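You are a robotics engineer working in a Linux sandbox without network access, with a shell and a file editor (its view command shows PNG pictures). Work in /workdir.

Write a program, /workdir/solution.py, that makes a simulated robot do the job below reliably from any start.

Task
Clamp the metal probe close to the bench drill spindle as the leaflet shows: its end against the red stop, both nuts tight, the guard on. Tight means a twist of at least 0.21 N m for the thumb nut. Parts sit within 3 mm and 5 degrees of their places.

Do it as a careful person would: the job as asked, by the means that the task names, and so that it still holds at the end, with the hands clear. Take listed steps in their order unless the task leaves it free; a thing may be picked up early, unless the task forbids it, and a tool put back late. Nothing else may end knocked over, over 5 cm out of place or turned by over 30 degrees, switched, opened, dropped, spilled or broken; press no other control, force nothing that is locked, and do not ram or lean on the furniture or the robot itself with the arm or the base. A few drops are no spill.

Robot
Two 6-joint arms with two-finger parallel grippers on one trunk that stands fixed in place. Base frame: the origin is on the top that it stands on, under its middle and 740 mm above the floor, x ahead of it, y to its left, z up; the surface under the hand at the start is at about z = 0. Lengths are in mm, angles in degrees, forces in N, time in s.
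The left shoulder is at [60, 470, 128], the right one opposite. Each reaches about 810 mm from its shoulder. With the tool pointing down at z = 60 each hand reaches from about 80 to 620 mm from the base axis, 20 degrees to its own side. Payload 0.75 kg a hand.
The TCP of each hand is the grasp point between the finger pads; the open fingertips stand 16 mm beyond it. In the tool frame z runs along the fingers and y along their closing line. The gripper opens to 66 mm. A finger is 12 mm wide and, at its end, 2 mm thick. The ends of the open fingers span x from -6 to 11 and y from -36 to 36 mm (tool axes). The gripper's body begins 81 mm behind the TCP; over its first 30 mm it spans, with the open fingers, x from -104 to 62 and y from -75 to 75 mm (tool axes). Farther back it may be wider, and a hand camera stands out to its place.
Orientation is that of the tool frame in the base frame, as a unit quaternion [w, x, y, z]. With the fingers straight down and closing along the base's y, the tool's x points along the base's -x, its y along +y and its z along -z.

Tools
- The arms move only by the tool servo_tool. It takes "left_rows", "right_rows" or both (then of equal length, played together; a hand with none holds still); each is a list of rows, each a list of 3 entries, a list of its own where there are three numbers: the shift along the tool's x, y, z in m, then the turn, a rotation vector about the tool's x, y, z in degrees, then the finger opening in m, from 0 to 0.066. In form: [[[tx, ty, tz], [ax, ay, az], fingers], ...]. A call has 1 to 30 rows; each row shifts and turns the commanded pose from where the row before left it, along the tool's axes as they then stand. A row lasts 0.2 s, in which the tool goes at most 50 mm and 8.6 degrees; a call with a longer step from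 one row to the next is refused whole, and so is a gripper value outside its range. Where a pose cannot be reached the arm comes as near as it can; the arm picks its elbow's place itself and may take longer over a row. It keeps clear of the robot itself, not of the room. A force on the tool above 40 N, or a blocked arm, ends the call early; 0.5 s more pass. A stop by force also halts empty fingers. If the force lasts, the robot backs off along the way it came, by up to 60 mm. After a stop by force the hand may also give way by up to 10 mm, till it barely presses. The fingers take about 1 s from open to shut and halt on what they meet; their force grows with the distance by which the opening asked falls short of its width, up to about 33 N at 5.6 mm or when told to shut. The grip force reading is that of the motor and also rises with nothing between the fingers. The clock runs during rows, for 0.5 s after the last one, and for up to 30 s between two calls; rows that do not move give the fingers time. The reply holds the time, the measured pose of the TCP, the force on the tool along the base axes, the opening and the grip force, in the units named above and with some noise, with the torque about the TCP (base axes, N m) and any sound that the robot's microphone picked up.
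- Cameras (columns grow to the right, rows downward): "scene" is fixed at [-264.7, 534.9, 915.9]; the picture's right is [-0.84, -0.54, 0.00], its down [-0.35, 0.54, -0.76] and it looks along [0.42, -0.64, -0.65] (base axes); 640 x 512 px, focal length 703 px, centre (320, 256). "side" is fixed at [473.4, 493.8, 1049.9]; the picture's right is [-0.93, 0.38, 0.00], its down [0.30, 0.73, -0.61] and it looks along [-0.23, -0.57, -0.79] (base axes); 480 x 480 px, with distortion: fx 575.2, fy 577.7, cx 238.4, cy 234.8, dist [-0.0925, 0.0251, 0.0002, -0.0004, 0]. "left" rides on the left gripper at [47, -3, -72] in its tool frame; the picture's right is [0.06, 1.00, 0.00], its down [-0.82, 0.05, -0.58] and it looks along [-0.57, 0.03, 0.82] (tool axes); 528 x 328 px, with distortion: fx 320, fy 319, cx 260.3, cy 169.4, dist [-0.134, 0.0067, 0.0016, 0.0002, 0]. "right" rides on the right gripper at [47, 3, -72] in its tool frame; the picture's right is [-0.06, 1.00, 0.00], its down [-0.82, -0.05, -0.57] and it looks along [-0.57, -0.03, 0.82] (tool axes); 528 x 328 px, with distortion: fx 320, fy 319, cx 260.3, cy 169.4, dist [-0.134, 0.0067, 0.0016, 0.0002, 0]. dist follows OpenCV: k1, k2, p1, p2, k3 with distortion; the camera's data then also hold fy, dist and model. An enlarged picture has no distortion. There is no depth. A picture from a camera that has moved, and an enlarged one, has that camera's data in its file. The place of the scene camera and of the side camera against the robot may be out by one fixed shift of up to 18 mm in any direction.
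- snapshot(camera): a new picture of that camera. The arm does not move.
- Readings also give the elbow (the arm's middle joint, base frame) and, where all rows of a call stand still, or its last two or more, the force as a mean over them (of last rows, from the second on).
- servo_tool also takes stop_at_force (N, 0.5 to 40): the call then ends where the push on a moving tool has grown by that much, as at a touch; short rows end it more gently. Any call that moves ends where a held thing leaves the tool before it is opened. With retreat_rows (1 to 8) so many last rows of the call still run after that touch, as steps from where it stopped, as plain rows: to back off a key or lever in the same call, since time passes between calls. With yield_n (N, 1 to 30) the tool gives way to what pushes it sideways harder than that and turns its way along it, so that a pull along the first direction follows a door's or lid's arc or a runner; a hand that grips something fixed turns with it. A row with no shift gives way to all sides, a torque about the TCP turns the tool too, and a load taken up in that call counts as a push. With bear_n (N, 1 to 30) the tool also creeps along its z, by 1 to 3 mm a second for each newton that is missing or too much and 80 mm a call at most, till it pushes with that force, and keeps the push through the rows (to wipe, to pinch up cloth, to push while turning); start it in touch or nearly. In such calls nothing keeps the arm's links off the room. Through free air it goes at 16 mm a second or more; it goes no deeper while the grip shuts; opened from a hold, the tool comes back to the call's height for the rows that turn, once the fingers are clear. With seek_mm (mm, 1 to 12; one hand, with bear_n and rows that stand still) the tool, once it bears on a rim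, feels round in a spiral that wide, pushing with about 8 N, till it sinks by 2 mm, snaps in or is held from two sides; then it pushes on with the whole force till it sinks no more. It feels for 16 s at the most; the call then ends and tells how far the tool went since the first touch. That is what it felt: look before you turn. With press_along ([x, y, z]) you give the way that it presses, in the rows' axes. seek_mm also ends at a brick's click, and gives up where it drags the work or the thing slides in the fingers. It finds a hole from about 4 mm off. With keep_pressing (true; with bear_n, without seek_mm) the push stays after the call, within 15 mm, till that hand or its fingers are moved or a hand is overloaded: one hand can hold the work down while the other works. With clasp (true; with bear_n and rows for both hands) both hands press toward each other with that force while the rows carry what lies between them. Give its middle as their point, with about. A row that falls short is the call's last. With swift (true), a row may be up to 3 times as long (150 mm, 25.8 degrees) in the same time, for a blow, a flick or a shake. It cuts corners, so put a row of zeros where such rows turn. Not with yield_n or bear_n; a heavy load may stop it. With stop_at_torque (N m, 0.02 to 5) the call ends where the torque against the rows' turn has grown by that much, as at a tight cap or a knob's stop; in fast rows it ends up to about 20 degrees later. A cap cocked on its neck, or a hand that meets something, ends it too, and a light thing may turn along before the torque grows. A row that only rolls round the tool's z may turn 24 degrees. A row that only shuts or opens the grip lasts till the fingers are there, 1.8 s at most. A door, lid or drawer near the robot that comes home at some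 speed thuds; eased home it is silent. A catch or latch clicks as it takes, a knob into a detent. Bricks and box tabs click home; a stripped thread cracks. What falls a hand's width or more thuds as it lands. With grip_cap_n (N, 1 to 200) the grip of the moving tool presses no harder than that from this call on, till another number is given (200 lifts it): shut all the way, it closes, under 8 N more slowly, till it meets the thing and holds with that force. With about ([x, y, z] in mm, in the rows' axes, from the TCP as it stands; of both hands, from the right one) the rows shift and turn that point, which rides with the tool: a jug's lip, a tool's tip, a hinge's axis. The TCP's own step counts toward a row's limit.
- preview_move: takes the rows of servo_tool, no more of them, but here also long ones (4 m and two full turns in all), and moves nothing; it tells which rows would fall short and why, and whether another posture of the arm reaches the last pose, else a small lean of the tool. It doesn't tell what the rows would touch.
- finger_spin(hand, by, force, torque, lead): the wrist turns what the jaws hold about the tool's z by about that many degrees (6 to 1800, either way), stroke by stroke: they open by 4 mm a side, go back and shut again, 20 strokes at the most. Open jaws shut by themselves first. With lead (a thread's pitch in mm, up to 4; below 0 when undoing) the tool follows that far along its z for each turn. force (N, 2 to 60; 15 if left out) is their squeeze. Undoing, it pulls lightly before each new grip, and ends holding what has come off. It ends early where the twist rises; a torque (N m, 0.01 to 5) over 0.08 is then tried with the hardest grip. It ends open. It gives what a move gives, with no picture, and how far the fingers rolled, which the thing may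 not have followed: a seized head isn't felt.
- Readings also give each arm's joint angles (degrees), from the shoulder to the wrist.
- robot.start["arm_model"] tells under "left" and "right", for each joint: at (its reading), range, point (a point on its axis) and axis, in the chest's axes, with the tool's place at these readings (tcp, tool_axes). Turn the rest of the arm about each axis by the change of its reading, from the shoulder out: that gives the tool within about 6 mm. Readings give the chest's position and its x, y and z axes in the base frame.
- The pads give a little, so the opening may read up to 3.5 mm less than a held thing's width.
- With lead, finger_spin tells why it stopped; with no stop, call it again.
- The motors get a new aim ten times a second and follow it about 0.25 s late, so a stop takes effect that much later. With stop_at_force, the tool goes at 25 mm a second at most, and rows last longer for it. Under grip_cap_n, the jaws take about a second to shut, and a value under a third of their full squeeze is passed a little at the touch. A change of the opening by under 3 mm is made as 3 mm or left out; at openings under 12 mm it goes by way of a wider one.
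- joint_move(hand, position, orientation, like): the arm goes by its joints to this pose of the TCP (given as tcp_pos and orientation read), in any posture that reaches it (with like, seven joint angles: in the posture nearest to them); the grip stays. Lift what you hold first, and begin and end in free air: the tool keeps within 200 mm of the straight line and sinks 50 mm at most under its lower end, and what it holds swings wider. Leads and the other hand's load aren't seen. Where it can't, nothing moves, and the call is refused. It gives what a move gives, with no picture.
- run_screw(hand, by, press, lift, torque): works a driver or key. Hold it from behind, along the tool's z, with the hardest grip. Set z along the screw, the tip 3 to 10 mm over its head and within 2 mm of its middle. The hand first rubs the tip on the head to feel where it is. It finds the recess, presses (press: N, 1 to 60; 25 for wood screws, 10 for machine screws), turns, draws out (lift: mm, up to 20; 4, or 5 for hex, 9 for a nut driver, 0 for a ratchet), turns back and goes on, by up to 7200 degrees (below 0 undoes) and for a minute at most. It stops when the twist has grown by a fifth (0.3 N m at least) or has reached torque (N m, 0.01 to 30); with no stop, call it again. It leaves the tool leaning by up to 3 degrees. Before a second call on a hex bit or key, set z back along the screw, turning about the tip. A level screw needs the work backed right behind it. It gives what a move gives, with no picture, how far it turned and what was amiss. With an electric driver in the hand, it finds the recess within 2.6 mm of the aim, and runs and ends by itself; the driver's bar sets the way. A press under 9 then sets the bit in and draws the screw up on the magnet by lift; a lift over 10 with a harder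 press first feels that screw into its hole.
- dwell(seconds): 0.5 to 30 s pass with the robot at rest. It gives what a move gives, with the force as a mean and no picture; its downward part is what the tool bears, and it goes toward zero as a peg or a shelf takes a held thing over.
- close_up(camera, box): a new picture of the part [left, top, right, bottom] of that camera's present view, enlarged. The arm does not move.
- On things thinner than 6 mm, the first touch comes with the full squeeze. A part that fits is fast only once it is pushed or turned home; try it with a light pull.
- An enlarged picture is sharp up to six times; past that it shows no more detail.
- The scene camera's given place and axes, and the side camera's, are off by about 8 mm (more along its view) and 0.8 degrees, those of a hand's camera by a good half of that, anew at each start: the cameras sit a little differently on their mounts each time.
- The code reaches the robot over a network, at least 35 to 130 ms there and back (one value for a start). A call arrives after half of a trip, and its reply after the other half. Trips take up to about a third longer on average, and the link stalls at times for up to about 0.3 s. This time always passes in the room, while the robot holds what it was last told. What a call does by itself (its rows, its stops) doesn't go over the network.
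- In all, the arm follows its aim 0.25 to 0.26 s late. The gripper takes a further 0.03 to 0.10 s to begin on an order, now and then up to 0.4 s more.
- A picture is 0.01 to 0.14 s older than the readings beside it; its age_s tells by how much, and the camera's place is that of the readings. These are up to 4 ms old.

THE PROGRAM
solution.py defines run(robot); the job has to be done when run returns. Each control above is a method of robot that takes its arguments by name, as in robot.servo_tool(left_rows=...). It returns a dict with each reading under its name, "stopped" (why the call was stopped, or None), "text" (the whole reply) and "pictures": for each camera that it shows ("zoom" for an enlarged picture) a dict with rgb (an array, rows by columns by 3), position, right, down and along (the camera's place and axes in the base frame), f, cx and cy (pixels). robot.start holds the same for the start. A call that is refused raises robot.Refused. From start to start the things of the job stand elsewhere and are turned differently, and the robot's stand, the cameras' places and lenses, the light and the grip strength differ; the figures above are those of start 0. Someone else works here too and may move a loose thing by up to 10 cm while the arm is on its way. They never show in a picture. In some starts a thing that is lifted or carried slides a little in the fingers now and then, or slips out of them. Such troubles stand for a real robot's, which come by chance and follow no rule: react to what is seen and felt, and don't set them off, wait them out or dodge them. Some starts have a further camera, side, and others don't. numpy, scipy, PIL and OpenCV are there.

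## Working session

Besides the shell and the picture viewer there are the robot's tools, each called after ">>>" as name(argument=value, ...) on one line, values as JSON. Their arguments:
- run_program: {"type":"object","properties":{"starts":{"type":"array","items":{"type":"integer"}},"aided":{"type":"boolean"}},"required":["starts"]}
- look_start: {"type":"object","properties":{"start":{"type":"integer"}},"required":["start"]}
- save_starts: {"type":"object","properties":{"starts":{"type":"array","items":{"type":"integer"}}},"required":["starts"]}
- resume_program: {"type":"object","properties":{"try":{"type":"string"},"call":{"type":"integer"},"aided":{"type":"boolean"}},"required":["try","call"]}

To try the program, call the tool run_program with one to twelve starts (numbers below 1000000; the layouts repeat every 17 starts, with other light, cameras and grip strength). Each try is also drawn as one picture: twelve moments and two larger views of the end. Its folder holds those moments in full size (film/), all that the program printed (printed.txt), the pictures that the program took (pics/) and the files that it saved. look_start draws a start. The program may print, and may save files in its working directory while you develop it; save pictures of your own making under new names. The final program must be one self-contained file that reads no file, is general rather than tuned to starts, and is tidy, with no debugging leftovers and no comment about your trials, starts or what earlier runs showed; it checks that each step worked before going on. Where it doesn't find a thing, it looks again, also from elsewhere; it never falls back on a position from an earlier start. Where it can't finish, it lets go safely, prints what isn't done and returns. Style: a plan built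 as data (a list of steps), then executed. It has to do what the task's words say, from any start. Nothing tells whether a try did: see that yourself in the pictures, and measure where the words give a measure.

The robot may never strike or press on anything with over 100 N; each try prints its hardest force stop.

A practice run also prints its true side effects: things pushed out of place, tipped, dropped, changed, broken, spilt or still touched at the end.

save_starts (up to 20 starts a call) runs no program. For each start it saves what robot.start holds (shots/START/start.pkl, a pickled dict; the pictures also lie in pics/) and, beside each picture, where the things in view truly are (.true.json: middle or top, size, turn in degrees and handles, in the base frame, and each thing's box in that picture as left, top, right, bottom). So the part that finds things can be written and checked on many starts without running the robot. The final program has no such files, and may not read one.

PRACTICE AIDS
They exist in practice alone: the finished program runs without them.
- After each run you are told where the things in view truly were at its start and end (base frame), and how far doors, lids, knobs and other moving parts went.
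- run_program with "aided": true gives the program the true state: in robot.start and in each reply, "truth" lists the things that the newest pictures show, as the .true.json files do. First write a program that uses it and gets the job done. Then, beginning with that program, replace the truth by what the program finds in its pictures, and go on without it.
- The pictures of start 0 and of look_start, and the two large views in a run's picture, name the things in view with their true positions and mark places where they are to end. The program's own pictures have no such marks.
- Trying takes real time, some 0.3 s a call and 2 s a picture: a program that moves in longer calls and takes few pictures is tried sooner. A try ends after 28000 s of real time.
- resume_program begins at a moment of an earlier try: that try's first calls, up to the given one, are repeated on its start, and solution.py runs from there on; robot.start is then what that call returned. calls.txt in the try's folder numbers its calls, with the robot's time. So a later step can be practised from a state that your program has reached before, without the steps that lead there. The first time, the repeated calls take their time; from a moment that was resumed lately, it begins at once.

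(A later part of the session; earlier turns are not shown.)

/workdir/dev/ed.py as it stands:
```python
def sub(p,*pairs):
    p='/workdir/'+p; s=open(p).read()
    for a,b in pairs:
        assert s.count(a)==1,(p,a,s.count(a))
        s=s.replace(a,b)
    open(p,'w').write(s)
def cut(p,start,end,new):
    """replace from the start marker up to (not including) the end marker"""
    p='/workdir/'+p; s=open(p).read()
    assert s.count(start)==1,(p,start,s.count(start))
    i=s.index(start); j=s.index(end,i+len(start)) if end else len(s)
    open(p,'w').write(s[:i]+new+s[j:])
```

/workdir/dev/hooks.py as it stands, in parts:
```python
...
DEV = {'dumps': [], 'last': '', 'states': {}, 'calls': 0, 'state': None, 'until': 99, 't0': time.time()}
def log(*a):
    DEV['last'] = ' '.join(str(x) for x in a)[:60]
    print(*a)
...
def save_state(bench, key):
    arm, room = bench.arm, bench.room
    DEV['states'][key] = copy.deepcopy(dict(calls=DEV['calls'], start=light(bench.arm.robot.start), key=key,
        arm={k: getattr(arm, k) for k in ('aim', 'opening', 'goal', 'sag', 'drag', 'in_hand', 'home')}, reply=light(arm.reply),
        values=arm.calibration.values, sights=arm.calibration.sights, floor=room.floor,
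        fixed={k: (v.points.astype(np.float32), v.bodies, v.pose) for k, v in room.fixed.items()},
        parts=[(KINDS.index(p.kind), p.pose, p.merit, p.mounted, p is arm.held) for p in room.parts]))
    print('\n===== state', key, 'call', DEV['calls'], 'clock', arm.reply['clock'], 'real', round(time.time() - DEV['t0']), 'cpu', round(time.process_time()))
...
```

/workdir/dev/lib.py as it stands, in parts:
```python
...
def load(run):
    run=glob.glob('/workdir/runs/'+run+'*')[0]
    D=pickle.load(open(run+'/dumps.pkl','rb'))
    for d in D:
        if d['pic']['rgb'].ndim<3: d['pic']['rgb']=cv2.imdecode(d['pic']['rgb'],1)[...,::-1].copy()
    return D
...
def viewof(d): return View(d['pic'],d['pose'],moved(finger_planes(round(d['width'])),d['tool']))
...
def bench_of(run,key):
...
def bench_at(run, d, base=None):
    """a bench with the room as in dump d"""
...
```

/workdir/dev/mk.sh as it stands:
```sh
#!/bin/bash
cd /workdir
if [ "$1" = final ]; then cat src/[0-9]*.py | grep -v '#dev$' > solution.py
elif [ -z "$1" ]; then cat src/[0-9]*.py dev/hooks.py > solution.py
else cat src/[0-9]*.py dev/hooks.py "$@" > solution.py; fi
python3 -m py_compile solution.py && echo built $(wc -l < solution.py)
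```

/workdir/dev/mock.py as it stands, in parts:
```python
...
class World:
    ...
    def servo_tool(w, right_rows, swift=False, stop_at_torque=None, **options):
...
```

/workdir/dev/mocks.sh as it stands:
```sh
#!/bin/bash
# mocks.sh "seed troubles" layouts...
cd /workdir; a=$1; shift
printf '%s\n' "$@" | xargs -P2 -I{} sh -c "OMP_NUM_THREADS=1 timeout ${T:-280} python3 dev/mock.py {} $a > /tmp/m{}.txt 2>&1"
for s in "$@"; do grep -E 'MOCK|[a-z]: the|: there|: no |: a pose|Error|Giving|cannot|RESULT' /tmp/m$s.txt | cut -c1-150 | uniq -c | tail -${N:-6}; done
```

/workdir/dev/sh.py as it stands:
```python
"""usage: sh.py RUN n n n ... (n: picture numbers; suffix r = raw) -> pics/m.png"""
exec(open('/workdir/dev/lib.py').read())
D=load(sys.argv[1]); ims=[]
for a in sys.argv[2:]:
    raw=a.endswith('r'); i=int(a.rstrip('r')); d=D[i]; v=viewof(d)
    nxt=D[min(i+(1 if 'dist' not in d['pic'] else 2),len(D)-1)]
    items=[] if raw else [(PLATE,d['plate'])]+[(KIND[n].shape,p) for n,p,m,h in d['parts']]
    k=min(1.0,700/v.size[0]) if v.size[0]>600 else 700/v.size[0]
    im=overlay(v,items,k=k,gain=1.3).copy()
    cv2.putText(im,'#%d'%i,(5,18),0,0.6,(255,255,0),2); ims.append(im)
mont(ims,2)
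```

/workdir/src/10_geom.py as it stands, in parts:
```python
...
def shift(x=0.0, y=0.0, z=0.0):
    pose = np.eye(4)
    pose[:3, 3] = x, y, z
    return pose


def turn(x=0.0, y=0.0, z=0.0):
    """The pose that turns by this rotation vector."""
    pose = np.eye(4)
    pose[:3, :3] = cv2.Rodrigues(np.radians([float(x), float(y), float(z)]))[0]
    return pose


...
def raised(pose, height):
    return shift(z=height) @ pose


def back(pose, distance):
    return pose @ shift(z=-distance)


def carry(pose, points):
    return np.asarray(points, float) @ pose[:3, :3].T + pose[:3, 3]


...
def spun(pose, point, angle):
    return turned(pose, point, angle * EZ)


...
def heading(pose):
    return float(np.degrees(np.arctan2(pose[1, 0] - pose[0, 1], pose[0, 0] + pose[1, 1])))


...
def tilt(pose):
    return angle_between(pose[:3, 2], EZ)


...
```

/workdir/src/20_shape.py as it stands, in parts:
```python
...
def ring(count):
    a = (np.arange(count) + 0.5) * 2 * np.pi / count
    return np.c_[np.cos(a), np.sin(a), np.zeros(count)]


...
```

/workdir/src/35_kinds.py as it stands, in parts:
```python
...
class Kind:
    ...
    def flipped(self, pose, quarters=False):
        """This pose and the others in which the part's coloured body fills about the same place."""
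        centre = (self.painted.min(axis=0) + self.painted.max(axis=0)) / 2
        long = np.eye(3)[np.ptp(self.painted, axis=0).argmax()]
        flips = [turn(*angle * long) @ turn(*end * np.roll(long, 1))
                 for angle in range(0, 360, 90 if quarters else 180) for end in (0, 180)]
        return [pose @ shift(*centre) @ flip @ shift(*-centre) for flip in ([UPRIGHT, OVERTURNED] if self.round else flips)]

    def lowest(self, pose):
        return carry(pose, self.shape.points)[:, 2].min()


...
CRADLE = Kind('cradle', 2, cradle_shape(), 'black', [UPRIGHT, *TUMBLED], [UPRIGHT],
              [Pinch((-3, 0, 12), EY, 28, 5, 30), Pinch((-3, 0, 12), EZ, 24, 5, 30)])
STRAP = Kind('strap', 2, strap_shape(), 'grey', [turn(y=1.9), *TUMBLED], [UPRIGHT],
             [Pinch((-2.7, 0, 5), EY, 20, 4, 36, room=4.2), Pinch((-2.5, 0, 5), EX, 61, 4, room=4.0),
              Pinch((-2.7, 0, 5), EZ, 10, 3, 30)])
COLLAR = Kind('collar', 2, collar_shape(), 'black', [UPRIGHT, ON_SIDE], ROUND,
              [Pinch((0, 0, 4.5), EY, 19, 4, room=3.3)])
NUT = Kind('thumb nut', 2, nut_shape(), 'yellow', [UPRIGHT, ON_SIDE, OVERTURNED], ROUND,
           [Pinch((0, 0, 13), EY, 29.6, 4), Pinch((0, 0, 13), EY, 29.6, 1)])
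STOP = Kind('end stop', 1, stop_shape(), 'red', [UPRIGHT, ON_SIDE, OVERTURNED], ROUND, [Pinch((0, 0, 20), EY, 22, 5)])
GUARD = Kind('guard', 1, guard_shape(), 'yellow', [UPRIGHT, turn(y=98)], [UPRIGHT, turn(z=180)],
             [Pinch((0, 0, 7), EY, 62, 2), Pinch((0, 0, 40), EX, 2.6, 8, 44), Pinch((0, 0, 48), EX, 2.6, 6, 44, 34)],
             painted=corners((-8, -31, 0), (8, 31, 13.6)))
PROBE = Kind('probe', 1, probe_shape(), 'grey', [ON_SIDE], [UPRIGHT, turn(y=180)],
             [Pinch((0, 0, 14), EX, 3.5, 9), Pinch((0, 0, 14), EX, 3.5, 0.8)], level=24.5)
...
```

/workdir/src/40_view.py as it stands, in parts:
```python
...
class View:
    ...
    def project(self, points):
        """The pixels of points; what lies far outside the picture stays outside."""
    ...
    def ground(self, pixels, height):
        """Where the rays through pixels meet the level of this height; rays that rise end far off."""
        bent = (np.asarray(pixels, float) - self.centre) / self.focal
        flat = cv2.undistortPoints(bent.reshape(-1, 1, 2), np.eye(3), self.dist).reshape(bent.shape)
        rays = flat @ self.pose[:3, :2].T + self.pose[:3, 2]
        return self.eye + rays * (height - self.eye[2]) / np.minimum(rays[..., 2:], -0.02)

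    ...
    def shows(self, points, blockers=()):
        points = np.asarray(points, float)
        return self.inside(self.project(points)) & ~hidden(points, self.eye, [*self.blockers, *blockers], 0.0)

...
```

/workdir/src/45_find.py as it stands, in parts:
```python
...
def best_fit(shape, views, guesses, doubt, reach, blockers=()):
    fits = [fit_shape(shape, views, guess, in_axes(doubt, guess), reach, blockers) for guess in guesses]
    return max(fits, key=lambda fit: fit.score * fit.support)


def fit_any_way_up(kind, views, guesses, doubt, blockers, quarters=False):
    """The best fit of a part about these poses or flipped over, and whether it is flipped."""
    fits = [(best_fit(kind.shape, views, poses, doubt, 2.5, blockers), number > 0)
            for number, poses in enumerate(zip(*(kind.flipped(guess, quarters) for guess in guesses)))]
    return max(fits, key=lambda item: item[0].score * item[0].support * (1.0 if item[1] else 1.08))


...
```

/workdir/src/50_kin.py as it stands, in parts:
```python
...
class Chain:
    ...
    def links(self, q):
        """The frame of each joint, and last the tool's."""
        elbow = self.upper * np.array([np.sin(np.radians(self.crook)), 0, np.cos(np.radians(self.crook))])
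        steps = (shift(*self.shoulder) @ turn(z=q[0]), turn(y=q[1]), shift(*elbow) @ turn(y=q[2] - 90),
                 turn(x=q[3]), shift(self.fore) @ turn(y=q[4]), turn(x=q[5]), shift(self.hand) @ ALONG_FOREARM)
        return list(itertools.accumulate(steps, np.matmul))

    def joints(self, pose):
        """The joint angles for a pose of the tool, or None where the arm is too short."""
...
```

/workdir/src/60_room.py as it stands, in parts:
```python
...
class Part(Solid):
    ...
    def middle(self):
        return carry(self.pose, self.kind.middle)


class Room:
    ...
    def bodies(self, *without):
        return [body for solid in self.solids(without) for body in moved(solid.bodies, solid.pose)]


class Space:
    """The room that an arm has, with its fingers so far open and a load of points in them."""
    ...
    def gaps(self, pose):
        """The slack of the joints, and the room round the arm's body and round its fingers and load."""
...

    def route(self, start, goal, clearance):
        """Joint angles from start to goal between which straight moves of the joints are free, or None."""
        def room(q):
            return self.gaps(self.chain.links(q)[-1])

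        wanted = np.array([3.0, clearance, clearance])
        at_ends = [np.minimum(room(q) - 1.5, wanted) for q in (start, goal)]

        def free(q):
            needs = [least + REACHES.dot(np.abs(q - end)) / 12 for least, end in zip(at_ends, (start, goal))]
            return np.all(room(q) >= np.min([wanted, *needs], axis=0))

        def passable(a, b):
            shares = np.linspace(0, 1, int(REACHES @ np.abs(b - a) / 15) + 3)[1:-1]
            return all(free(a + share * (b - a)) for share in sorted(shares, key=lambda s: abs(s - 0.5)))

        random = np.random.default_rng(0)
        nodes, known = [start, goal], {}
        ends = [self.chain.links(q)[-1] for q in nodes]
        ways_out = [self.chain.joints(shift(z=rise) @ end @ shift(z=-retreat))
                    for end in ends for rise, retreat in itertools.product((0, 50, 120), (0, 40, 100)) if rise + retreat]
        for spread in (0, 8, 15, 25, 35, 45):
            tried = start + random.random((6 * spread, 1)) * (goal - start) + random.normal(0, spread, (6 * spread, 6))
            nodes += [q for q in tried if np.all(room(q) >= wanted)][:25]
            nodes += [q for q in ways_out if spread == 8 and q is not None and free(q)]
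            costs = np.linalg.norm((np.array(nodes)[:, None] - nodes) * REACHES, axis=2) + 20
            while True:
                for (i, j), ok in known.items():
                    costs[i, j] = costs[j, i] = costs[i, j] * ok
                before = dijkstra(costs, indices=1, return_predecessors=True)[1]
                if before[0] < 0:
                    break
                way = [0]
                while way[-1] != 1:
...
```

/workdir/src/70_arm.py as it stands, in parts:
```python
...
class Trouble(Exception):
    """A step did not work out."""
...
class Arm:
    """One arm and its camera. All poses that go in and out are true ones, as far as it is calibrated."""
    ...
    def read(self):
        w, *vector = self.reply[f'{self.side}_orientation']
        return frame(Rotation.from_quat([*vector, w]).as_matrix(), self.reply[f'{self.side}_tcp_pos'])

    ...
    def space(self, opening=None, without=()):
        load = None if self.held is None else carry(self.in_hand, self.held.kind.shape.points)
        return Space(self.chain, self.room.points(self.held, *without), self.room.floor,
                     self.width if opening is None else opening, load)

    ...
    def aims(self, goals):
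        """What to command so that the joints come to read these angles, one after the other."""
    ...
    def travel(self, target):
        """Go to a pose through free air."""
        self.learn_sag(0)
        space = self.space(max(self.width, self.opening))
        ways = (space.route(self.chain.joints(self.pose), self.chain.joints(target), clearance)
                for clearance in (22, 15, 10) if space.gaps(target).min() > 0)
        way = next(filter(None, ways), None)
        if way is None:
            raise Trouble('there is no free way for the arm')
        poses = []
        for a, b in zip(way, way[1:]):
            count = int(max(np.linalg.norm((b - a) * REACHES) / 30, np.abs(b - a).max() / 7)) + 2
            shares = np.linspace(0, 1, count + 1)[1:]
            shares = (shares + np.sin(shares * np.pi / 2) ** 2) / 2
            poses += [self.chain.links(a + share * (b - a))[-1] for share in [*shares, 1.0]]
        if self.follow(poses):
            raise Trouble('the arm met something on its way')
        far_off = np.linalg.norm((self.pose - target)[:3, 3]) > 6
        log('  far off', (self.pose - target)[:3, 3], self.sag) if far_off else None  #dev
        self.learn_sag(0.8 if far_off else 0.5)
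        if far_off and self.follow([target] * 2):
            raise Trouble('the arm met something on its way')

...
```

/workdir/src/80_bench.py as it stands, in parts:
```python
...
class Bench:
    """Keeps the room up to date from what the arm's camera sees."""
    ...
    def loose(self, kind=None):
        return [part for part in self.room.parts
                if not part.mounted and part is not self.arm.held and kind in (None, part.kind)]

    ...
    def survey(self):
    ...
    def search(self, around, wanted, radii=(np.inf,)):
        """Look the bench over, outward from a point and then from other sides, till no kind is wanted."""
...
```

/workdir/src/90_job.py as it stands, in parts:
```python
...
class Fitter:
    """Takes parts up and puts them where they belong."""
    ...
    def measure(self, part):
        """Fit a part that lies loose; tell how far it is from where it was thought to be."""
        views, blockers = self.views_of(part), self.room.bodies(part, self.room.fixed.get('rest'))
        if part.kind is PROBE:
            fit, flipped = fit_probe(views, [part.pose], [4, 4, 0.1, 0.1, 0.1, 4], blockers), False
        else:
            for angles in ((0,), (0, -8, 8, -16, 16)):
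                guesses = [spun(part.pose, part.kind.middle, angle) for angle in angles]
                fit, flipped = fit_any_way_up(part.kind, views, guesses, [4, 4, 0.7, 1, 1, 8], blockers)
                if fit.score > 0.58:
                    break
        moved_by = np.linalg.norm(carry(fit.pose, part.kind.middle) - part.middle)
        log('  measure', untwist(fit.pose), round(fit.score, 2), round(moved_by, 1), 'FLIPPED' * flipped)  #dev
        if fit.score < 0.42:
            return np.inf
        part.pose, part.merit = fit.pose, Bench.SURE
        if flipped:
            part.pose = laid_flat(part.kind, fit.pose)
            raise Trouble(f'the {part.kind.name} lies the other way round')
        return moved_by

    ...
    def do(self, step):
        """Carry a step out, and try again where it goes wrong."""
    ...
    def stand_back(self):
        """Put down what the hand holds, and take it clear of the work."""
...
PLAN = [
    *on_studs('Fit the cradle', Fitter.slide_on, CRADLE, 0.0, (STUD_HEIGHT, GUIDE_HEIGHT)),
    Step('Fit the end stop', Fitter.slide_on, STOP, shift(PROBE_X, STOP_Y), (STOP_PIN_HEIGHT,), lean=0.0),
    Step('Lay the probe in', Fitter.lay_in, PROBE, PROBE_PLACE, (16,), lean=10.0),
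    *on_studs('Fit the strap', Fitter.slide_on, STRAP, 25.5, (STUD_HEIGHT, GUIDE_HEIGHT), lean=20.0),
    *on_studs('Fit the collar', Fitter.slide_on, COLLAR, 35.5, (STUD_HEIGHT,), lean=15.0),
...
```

```bash
cd /workdir; cat > dev/f1.py <<'EOF'
exec(open('/workdir/dev/lib.py').read())
import re,collections
R=collections.defaultdict(list)
for run in sys.argv[1:]:
    D=load(run); b=bench_of(run,0)
    for l in open(glob.glob('/workdir/runs/'+run+'*')[0]+'/printed.txt'):
        m=re.search(r'#(\d+) +#(\d+) +(measure|result) \[([^\]]*)\] ([0-9.]+)',l)
        if not m or 'end' in l: continue
        i,j=int(m.group(1)),int(m.group(2)); d=D[i]; bench_at(run,d,b)
        views=[viewof(D[i]),viewof(D[j])]
        c=views[1].ground(views[1].size/2,20)
        cand=[p for p in b.room.parts if not p.mounted and views[1].shows(p.middle[None])[0]]
        if not cand: continue
        part=min(cand,key=lambda p:np.linalg.norm(views[1].project(p.middle)-views[1].size/2))
        if part.kind is PROBE: continue
        pose=part.pose
        if part.kind is STRAP and m.group(3)=='measure' and tilt(pose)<3: pose=shift(*pose[:2,3])@turn(z=heading(pose))@STRAP.rests[0]
        bl=b.room.bodies(part,b.room.fixed.get('rest'))
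        doubt=[4,4,.7,1,1,8] if m.group(3)=='measure' else [2,2,2,2,2,3]
        F=[best_fit(part.kind.shape,views,[p],doubt,2.5,bl) for p in part.kind.flipped(pose)]
        q=np.array([f.score*f.support for f in F]); 
        ratio=q[1:].max()/max(q[0],1e-9)
        R[(part.kind.name,m.group(3))].append((F[0].score,ratio))
        if (ratio>0.97 and part.kind not in (COLLAR,GUARD)) or ratio>1.06 or F[0].score<0.5: print(run,i,part.kind.name,m.group(3),np.array([f.score for f in F]),q/q[0],'old',m.group(5))
for k,v in sorted(R.items()):
    v=np.array(v); print(k,len(v),'score',np.percentile(v[:,0],[0,10,50,100]),'ratio',np.percentile(v[:,1],[0,50,90,100]))
EOF
export OMP_NUM_THREADS=1; (timeout 550 python3 dev/f1.py 014_start{17,19,21,22,23,24} > /tmp/a.txt 2>&1 &  timeout 550 python3 dev/f1.py 014_start{27,28,29,30,32,33} > /tmp/b.txt 2>&1; wait); cat /tmp/a.txt /tmp/b.txt
```

```text
014_start17 29 cradle result [0.71 0.71 0.8  0.57] [1.   0.76 0.98 0.76] old 0.72
014_start17 31 cradle measure [0.03 0.02 0.02 0.02] [1.   0.28 0.35 0.69] old 0.02
014_start17 53 cradle measure [0.64 0.6  0.75 0.46] [1.   0.67 1.04 0.53] old 0.64
014_start22 21 cradle measure [0.67 0.63 0.76 0.51] [1.   0.7  1.03 0.57] old 0.67
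014_start22 33 cradle result [0.76 0.76 0.83 0.6 ] [1.   0.77 0.97 0.62] old 0.76
014_start22 89 strap measure [0.03 0.03 0.03 0.03] [1.   1.03 1.06 0.84] old 0.02
014_start22 92 strap measure [0.74 0.65 0.87 0.64] [1.   0.92 1.54 0.77] old 0.7
014_start22 94 strap measure [0.74 0.61 0.86 0.63] [1.   0.71 1.42 0.71] old 0.7
014_start22 100 strap result [0.81 0.73 0.88 0.67] [1.   0.8  1.39 0.73] old 0.8
014_start23 21 cradle measure [0.02 0.02 0.03 0.03] [1.   0.71 1.38 2.  ] old 0.02
014_start23 86 strap measure [0.48 0.54 0.52 0.62] [1.   1.4  1.23 1.68] old 0.77
014_start24 63 strap measure [0.02 0.03 0.02 0.02] [1.   2.06 0.96 1.3 ] old 0.02
('collar', 'measure') 26 score [0.69 0.7  0.72 0.8 ] ratio [0.99 1.   1.   1.01]
('collar', 'result') 12 score [0.66 0.66 0.7  0.76] ratio [1. 1. 1. 1.]
('cradle', 'measure') 36 score [0.02 0.65 0.74 0.86] ratio [0.66 0.83 0.95 2.  ]
('cradle', 'result') 12 score [0.71 0.73 0.77 0.83] ratio [0.77 0.88 0.97 0.98]
('end stop', 'measure') 12 score [0.66 0.67 0.75 0.77] ratio [0.5  0.61 0.7  0.71]
('end stop', 'result') 6 score [0.6  0.65 0.71 0.76] ratio [0.4  0.57 0.62 0.66]
('guard', 'measure') 16 score [0.55 0.57 0.64 0.69] ratio [1. 1. 1. 1.]
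('guard', 'result') 6 score [0.51 0.53 0.58 0.64] ratio [1. 1. 1. 1.]
('strap', 'measure') 48 score [0.02 0.66 0.79 0.87] ratio [0.5  0.59 0.77 2.06]
('strap', 'result') 12 score [0.68 0.77 0.82 0.88] ratio [0.6  0.68 0.86 1.39]
('thumb nut', 'measure') 26 score [0.57 0.6  0.63 0.7 ] ratio [0.36 0.44 0.49 0.52]
('thumb nut', 'result') 12 score [0.6  0.62 0.65 0.71] ratio [0.45 0.54 0.58 0.59]
014_start27 20 cradle measure [0.03 0.02 0.02 0.04] [1.   0.53 0.61 2.31] old 0.02
014_start27 109 collar measure [0.07 0.07] [1. 1.] old 0.07
014_start28 27 cradle result [0.72 0.78 0.8  0.63] [1.   0.96 0.98 0.86] old 0.73
014_start29 26 cradle measure [0.02 0.01 0.01 0.02] [1.   0.43 0.35 2.01] old 0.01
014_start29 188 guard result [0.49 0.49 0.6  0.6 ] [1.   1.   0.61 0.61] old 0.56
014_start30 163 guard measure [0.27 0.27 0.19 0.19] [1.  1.  0.4 0.4] old 0.27
014_start30 166 guard measure [0.28 0.28 0.2  0.2 ] [1.   1.   0.41 0.41] old 0.27
014_start33 40 cradle result [0.71 0.77 0.8  0.63] [1.   0.97 1.04 0.86] old 0.72
014_start33 49 cradle measure [0.6  0.57 0.58 0.63] [1.   0.88 0.89 1.14] old 0.6
('collar', 'measure') 21 score [0.07 0.52 0.68 0.71] ratio [0.99 1.   1.   1.01]
('collar', 'result') 8 score [0.65 0.65 0.68 0.69] ratio [0.99 1.   1.   1.  ]
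('cradle', 'measure') 66 score [0.02 0.65 0.76 0.79] ratio [0.68 0.85 0.91 2.31]
('cradle', 'result') 11 score [0.68 0.71 0.72 0.76] ratio [0.75 0.88 0.98 1.04]
('end stop', 'measure') 10 score [0.58 0.62 0.69 0.76] ratio [0.47 0.56 0.65 0.66]
('end stop', 'result') 5 score [0.62 0.63 0.69 0.85] ratio [0.34 0.6  0.71 0.73]
('guard', 'measure') 13 score [0.27 0.33 0.59 0.69] ratio [1. 1. 1. 1.]
('guard', 'result') 4 score [0.49 0.5  0.55 0.63] ratio [1. 1. 1. 1.]
('strap', 'measure') 28 score [0.69 0.74 0.8  0.84] ratio [0.42 0.58 0.62 0.7 ]
('strap', 'result') 9 score [0.71 0.74 0.81 0.85] ratio [0.62 0.65 0.7  0.79]
('thumb nut', 'measure') 16 score [0.54 0.58 0.61 0.64] ratio [0.36 0.46 0.53 0.56]
('thumb nut', 'result') 8 score [0.57 0.6  0.63 0.69] ratio [0.51 0.53 0.57 0.57]
```

```bash
cd /workdir; sed -i 's/q=np.array(\[f.score\*f.support for f in F\])/q=np.array([f.support*max(1-0.2\/max(f.score,1e-3),0.01) for f in F])/' dev/f1.py; export OMP_NUM_THREADS=1; (timeout 550 python3 dev/f1.py 014_start{17,22,23} > /tmp/a.txt 2>&1 &  timeout 550 python3 dev/f1.py 014_start{28,29,33} > /tmp/b.txt 2>&1; wait); grep -v "0.0[0-9] 0.0" /tmp/a.txt /tmp/b.txt | cut -c12- | grep "cradle\|strap"; grep -n "#8[0-9] " runs/014_start23/printed.txt | cut -c1-170; python3 dev/sh.py 014_start23 86 87r
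```

```text
014_start22 92 strap measure [0.74 0.65 0.87 0.64] [1.   0.99 1.38 0.84] old 0.7
014_start22 94 strap measure [0.74 0.61 0.86 0.63] [1.   0.79 1.28 0.78] old 0.7
014_start22 100 strap result [0.81 0.73 0.88 0.67] [1.   0.85 1.3  0.82] old 0.8
014_start23 86 strap measure [0.48 0.54 0.52 0.62] [1.   1.35 1.2  1.52] old 0.77
('cradle', 'measure') 22 score [0.02 0.64 0.73 0.86] ratio [0.71 0.83 0.95 1.41]
('cradle', 'result') 6 score [0.71 0.73 0.75 0.8 ] ratio [0.78 0.88 0.92 0.92]
('strap', 'measure') 25 score [0.03 0.73 0.79 0.84] ratio [0.62 0.69 1.18 1.52]
('strap', 'result') 6 score [0.68 0.73 0.8  0.88] ratio [0.74 0.81 1.13 1.3 ]
014_start33 49 cradle measure [0.6  0.57 0.58 0.63] [1.   0.9  0.9  1.11] old 0.6
('cradle', 'measure') 53 score [0.02 0.65 0.77 0.79] ratio [0.73 0.89 0.92 1.48]
('cradle', 'result') 5 score [0.71 0.72 0.73 0.76] ratio [0.77 0.84 0.95 0.97]
('strap', 'measure') 12 score [0.74 0.75 0.79 0.82] ratio [0.49 0.67 0.7  0.7 ]
('strap', 'result') 3 score [0.77 0.78 0.82 0.83] ratio [0.74 0.76 0.79 0.79]
155:      #80       #81   measure [ 159.93 -380.38    1.67    0.82    0.68   -0.26] 0.8 1.3
158:      #82       #83   measure [ 159.68 -380.32    2.13    0.84    1.94   -0.32] 0.78 0.5
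161:      #84       #85   held [  0.95   0.81  -3.9    0.23 -32.19  -0.08] 0.72 width 19.2
164:      #86       #87   measure [ 126.29 -143.41    2.65    0.57    1.76  -30.1 ] 0.77 5.6
168:      #88       #89   measure [ 126.06 -143.19    3.12    0.91    2.5   -30.09] 0.77 0.6
```

View /workdir/pics/m.png

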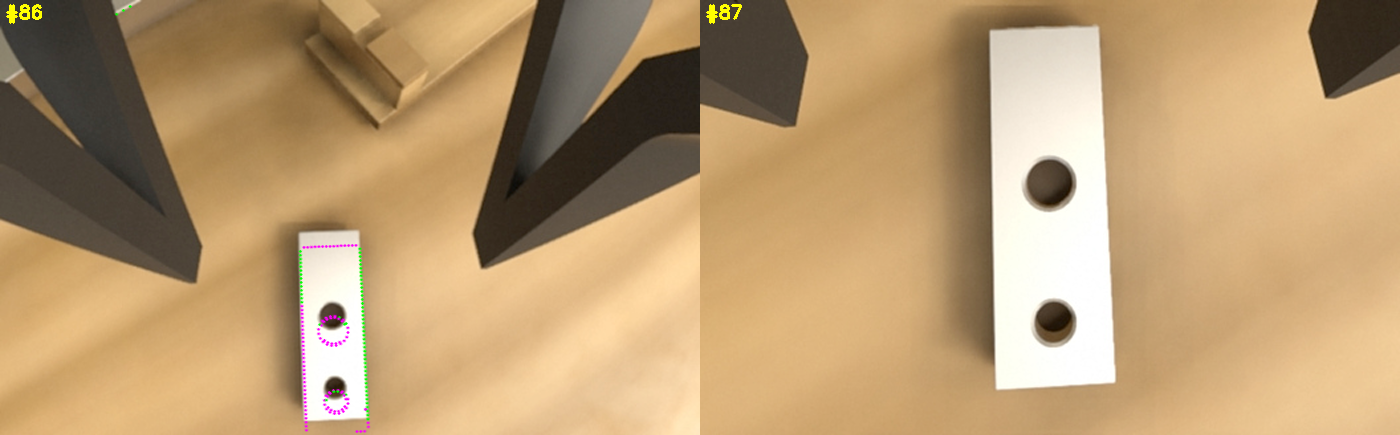

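```bash
cd /workdir; cat > /tmp/e6.py <<'EOF'
exec(open('/workdir/dev/ed.py').read())
sub('src/45_find.py', ("    return max(fits, key=lambda item: item[0].score * item[0].support * (1.0 if item[1] else 1.08))",
"""    return max(fits, key=lambda item: item[0].support * (1 - 0.2 / max(item[0].score, 0.2)) * (1 if item[1] else 1.06))"""))
sub('src/90_job.py', ("""            for angles in ((0,), (0, -8, 8, -16, 16)):
                guesses = [spun(part.pose, part.kind.middle, angle) for angle in angles]
                fit, flipped = fit_any_way_up(part.kind, views, guesses, [4, 4, 0.7, 1, 1, 8], blockers)
                if fit.score > 0.58:
                    break
""", """            others = [shift(*5 * way) @ part.pose for way in ring(6)]
            others += [spun(part.pose, part.kind.middle, angle) for angle in (-16, -8, 8, 16)]
            for guesses in ([part.pose], [part.pose, *others]):
                fit, flipped = fit_any_way_up(part.kind, views, guesses, [4, 4, 0.7, 1, 1, 8], blockers)
                if fit.score > (0.66 if part.kind is STRAP else 0.56) and not flipped:
                    break
"""))
EOF
python3 /tmp/e6.py
cat > dev/x15.py <<'EOF'
# practice only: open the fingers in mid-carry to rehearse the recovery
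DROP = {'left': None, 'plan': [], 'rng': None, 'arm': None}
_play = Arm.play
def play(self, aims, **options):
    if self.held is None or DROP['left'] is None or self.slipped:
        return _play(self, aims, **options)
    if len(aims) <= DROP['left']:
        DROP['left'] -= len(aims)
        return _play(self, aims, **options)
    n, DROP['left'] = max(DROP['left'], 1), None
    rows = self.rows(aims[:n + 2], 1)[-30:] if False else self.rows(aims[:n + 2], 1)
    for row in rows[-3:]: row[2] = min(self.width + 9, 66) / 1000
    for first in range(0, len(rows), 30):
        self.reply = self.robot.servo_tool(right_rows=rows[first:first + 30])
    self.aim = aims[:n + 2][-1]; self.goal = self.readings; self.adrift = False
    self.held_width = np.inf
    log('DROPPED', self.held.kind.name, carry(self.pose @ self.in_hand, self.held.kind.middle))
    raise Trouble(f'the {self.held.kind.name} slipped out of the fingers')
Arm.play = play
_close_on = Fitter.close_on
def close_on(self, part, grasp, tool):
    tool = _close_on(self, part, grasp, tool)
    DROP['left'] = None
    if DROP['plan']:
        DROP['left'] = DROP['plan'].pop()
    return tool
Fitter.close_on = close_on
_lower = Fitter.lower
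def lower(self, *a):
    DROP['left'] = None
    return _lower(self, *a)
Fitter.lower = lower
_release = Fitter.release
def release(self):
    DROP['left'] = None
    return _release(self)
Fitter.release = release
_find_again = Bench.find_again
def find_again(self, part):
    _find_again(self, part)
    names = {CRADLE: 'probe cradle', STRAP: 'strap clamp', COLLAR: 'clamp collar', NUT: 'thumb nut', STOP: 'end stop', GUARD: 'spark guard', PROBE: 'short metal probe'}
    log('AGAIN', part.kind.name, [(p.middle.round().tolist(), p.pose[2, :3].round(2).tolist()) for p in self.loose(part.kind)],
        'TRUE', [(x['centre'], x.get('tilt')) for x in DEV.get('truth') or [] if isinstance(x, dict) and x.get('name') == names[part.kind]])
Bench.find_again = find_again
def _run(robot):
    rng = np.random.default_rng(int(abs(robot.start['right_tcp_pos'][0]) * 10 + robot.start['pictures']['right']['rgb'][::9, ::9].sum()))
    bench = Bench(robot)
    fitter = Fitter(bench)
    bench.survey()
    steps = [n for n, step in enumerate(PLAN) if step.action is not Fitter.tighten]
    chosen = set(rng.choice([0, 1, 2, 2, 3, 3, 4, 5, 6, 7, 8, 9, 13, 13], 6, replace=False).tolist())
    log('drops at', chosen)
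    for n in steps:
        step = PLAN[n]
        save_state(bench, n)
        log('=====', step.title)
        DROP['plan'] = [int(rng.integers(6, 45))] if n in chosen else []
        try:
            fitter.do(step)
        except (Trouble, StopIteration) as t:
            log('FAILED', step.title, t)
            try: fitter.stand_back()
            except Trouble as t: log('no stand back', t)
    save_state(bench, 99)
    fitter.stand_back()
    log('doubts', fitter.doubts)
Fitter.TRIES = 6
EOF
dev/mk.sh dev/x15.py; time timeout 500 python3 dev/mock.py 9 2>&1 | grep -E 'MOCK|[a-z]: the|: there|: no |: a pose|Error|Giving|cannot|RESULT|DROP|AGAIN|FAILED|Trace|drops|line ' | cut -c1-200
```

```text
built 2465
drops at {2, 3, 4, 13}
DROPPED end stop [ 333.98 -312.77  303.15]
Fit the end stop: the end stop slipped out of the fingers
AGAIN end stop [([335.0, -281.0, 34.0], [-0.0, 0.0, 1.0])] TRUE []
Fit the end stop: the fingers missed the end stop
Fit the end stop: the fingers missed the end stop
Fit the end stop: the fingers missed the end stop
Fit the end stop: the fingers missed the end stop
Fit the end stop: the fingers missed the end stop
FAILED Fit the end stop the fingers missed the end stop
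DROPPED probe [ 146.7  -215.72  101.35]
Lay the probe in: the probe slipped out of the fingers
AGAIN probe [([129.0, -244.0, 2.0], [-0.0, 1.0, 0.0])] TRUE []
FAILED Lay the probe in 
FAILED See that the probe is at the stop 
DROPPED guard [ 289.  -116.    83.5]
Fit the guard: the guard slipped out of the fingers
AGAIN guard [([277.0, -97.0, 45.0], [0.0, 0.0, 1.0])] TRUE []
MOCK: near 1.5 [ 290. -116.   17.]
MOCK: near 1.5 [ 290. -116.   17.]
RESULT ['9'] ++-++++++++--+ clock 573 calls 465 pics 196 cpu 61 worst gap 1.5
real	0m57.493s
user	1m0.467s
sys	0m0.363s
```

```bash
cd /workdir; cat > dev/x16.py <<'EOF'
_follow = Arm.follow
def follow(self, poses, **o):
    if self.held is not None and len(poses) > 6 and np.ptp([p[:2, 3] for p in poses], axis=0).max() > 30:
        z = [self.held.kind.lowest(p @ self.in_hand) for p in poses]
        log('CARRY', self.held.kind.name, len(poses), round(z[0]), round(max(z)), round(z[-1]))
    return _follow(self, poses, **o)
Arm.follow = follow
PLAN[:] = [s for s in PLAN if s.action is not Fitter.tighten]
EOF
dev/mk.sh dev/x16.py; dev/mocks.sh "0 x" 6 7 8 9 10 11 >/dev/null; for s in 6 7 8 9 10 11; do grep CARRY /tmp/m$s.txt | cut -c7- | tr '\n' '|'; echo; done
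```

```text
built 2406
cradle 17 43 105 105|cradle 29 59 329 105|end stop 36 57 363 64|probe 30 63 115 80|strap 9 39 55 55|strap 47 42 140 103|strap 13 86 104 103|collar 26 42 109 105|collar 13 46 105 105|thumb nut 15 47 105 105|thumb nut 27 38 105 105|guard 23 41 85 55|
cradle 38 54 318 104|cradle 29 59 345 104|end stop 51 50 302 64|probe 31 65 114 80|strap 21 40 86 56|strap 22 41 136 102|strap 19 42 67 55|strap 16 45 135 102|collar 31 42 122 104|collar 16 43 104 104|thumb nut 12 44 104 104|thumb nut 27 40 104 104|guard 23 43 87 54|
cradle 35 61 311 105|cradle 32 55 336 104|end stop 40 48 355 64|probe 30 63 117 80|strap 20 44 137 103|strap 15 46 103 102|collar 28 42 108 105|collar 14 47 104 104|thumb nut 13 48 104 104|thumb nut 15 48 104 104|guard 15 45 85 54|
cradle 16 48 120 105|cradle 42 53 309 105|end stop 44 51 287 65|probe 68 62 298 80|strap 14 45 103 103|strap 18 44 103 103|collar 27 42 111 105|collar 14 47 105 105|thumb nut 14 47 105 105|thumb nut 26 40 105 105|guard 18 44 87 55|
cradle 34 59 311 104|cradle 27 52 315 104|end stop 32 55 350 64|probe 33 61 122 80|strap 19 41 112 102|strap 16 44 102 102|collar 41 43 163 104|collar 13 47 104 104|thumb nut 14 48 104 104|thumb nut 25 38 104 104|guard 17 43 73 54|
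cradle 31 56 311 104|cradle 27 39 121 104|end stop 47 52 274 65|probe 24 65 96 80|strap 9 42 56 56|strap 17 45 138 103|strap 14 85 103 103|collar 27 42 105 105|collar 14 48 105 105|thumb nut 15 43 104 104|thumb nut 26 44 138 105|guard 16 40 56 56|
```

```bash
cd /workdir; cat > /tmp/e7.py <<'EOF'
exec(open('/workdir/dev/ed.py').read())
sub('src/60_room.py',
('''    def route(self, start, goal, clearance):
        """Joint angles from start to goal between which straight moves of the joints are free, or None."""
''', '''    def route(self, start, goal, clearance, headroom):
        """Joint angles from start to goal between which straight moves of the joints are free, or None.

        None of them puts the tool higher than the headroom over the higher end.
        """
'''),
("""        ways_out = [self.chain.joints(shift(z=rise) @ end @ shift(z=-retreat))
                    for end in ends for rise, retreat in itertools.product((0, 50, 120), (0, 40, 100)) if rise + retreat]
""", """        level = max(end[2, 3] for end in ends)

        def levelled(poses, lowest):
            poses = (raised(pose, np.clip(pose[2, 3], lowest, level + headroom) - pose[2, 3]) for pose in poses)
            return (q for q in map(self.chain.joints, poses) if q is not None)

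        ways_out = [raised(back(end, retreat), rise)
                    for end in ends for rise, retreat in itertools.product((0, 50, 120), (0, 40, 100)) if rise + retreat]
"""),
("""            nodes += [q for q in tried if np.all(room(q) >= wanted)][:25]
            nodes += [q for q in ways_out if spread == 8 and q is not None and free(q)]
""", """            tried = levelled((self.chain.links(q)[-1] for q in tried), level)
            nodes += itertools.islice((q for q in tried if np.all(room(q) >= wanted)), 25)
            nodes += [q for q in levelled(ways_out, 0) if spread == 8 and free(q)]
"""))
sub('src/70_arm.py',
('''"""Go to a pose through free air."""''', '''"""Go to a pose through free air; a load is carried as low as can be."""'''),
("""        ways = (space.route(self.chain.joints(self.pose), self.chain.joints(target), clearance)
                for clearance in (22, 15, 10) if space.gaps(target).min() > 0)
""", """        margins = [(22, 20), (15, 45), (15, 100)] * (self.held is not None) + [(22, 400), (15, 400), (10, 400)]
        ways = (space.route(self.chain.joints(self.pose), self.chain.joints(target), clearance, headroom)
                for clearance, headroom in margins if space.gaps(target).min() > 0)
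"""))
EOF
python3 /tmp/e7.py
cat >> dev/x16.py <<'EOF'
_route = Space.route
def route(self, a, b, c, h):
    t = time.process_time(); r = _route(self, a, b, c, h)
    if r is None or time.process_time() - t > 2: log('CARRY route', c, h, r is not None, round(time.process_time() - t, 1))
    return r
Space.route = route
EOF
dev/mk.sh dev/x16.py; dev/mocks.sh "0 x" 6 7 8 9 10 11 | grep RESULT; for s in 6 7 8 9 10 11; do grep CARRY /tmp/m$s.txt | cut -c7- | tr '\n' '|'; echo; done
```

```text
built 2423
      1 RESULT ['6', '0', 'x'] ++++++++++++ clock 505 calls 404 pics 163 cpu 55 worst gap 1.9
      1 RESULT ['7', '0', 'x'] ++++++++++++ clock 537 calls 437 pics 174 cpu 85 worst gap 2.2
      1 RESULT ['8', '0', 'x'] ++++++++++++ clock 472 calls 357 pics 155 cpu 69 worst gap 1.3
      1 RESULT ['9', '0', 'x'] ++++++++++++ clock 456 calls 367 pics 155 cpu 52 worst gap 2.2
      1 RESULT ['10', '0', 'x'] ++++++++++++ clock 451 calls 341 pics 155 cpu 53 worst gap 1.6
      1 RESULT ['11', '0', 'x'] ++++++++++++ clock 491 calls 414 pics 171 cpu 83 worst gap 1.9
route 22 400 True 2.1|cradle 16 43 125 105|route 22 20 True 2.4|cradle 55 41 139 105|route 22 20 True 2.8|end stop 47 43 67 65|route 22 20 True 6.6|probe 41 64 92 80|strap 9 39 55 55|strap 47 41 103 103|strap 13 86 104 103|collar 29 42 125 105|collar 13 47 105 105|thumb nut 15 45 125 105|thumb nut 27 40 105 105|guard 23 42 75 55|
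cradle 21 48 124 104|route 22 20 True 2.6|cradle 46 49 105 104|route 22 400 True 2.1|route 22 20 True 6.5|end stop 87 50 91 64|route 22 20 True 3.7|probe 40 64 92 80|strap 22 50 75 56|strap 23 44 122 102|strap 19 42 70 55|strap 15 47 103 102|route 22 20 True 2.4|collar 31 42 124 104|collar 14 44 104 104|thumb nut 12 44 104 104|thumb nut 27 41 104 104|route 22 400 False 23.3|guard 23 42 78 54|
route 22 20 True 2.7|cradle 30 55 124 104|route 22 20 True 3.4|cradle 46 42 115 104|route 22 20 True 6.3|end stop 61 53 84 64|route 22 20 True 5.1|probe 43 64 98 80|strap 20 43 114 102|strap 15 46 103 103|collar 31 42 125 105|collar 14 46 105 104|thumb nut 14 45 104 104|thumb nut 15 50 104 104|route 22 400 True 12.0|guard 14 42 54 54|
cradle 17 48 125 105|route 22 400 True 2.3|route 22 20 True 3.1|cradle 42 47 120 105|route 22 20 True 2.9|end stop 36 43 84 64|route 22 20 True 3.1|probe 37 65 92 80|strap 14 44 103 103|strap 18 44 103 103|collar 28 41 121 105|collar 14 46 105 105|thumb nut 14 46 125 105|thumb nut 26 41 105 105|route 22 400 True 2.4|guard 19 42 75 55|
route 22 20 True 2.5|cradle 29 50 124 104|cradle 28 48 124 105|route 22 400 True 2.8|route 22 20 True 2.8|end stop 50 41 83 64|route 22 20 True 3.8|probe 36 66 92 80|strap 20 39 102 102|strap 15 45 103 103|route 22 20 True 2.6|collar 44 41 123 104|collar 13 47 104 104|thumb nut 14 46 124 104|thumb nut 25 40 104 104|route 22 20 False 1.7|guard 17 43 73 54|
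route 22 20 True 2.0|cradle 23 45 124 105|cradle 24 49 105 105|route 22 400 True 2.1|end stop 39 43 84 64|route 22 20 True 8.9|probe 41 63 100 80|strap 9 42 56 56|strap 17 43 115 103|strap 14 85 103 103|collar 26 41 124 105|collar 14 47 104 104|thumb nut 15 43 105 105|thumb nut 25 42 105 105|guard 16 42 56 56|route 22 400 False 17.4|route 15 400 True 2.4|
```

```bash
cd /workdir; dev/mk.sh dev/x15.py
```

```text
built 2476
```

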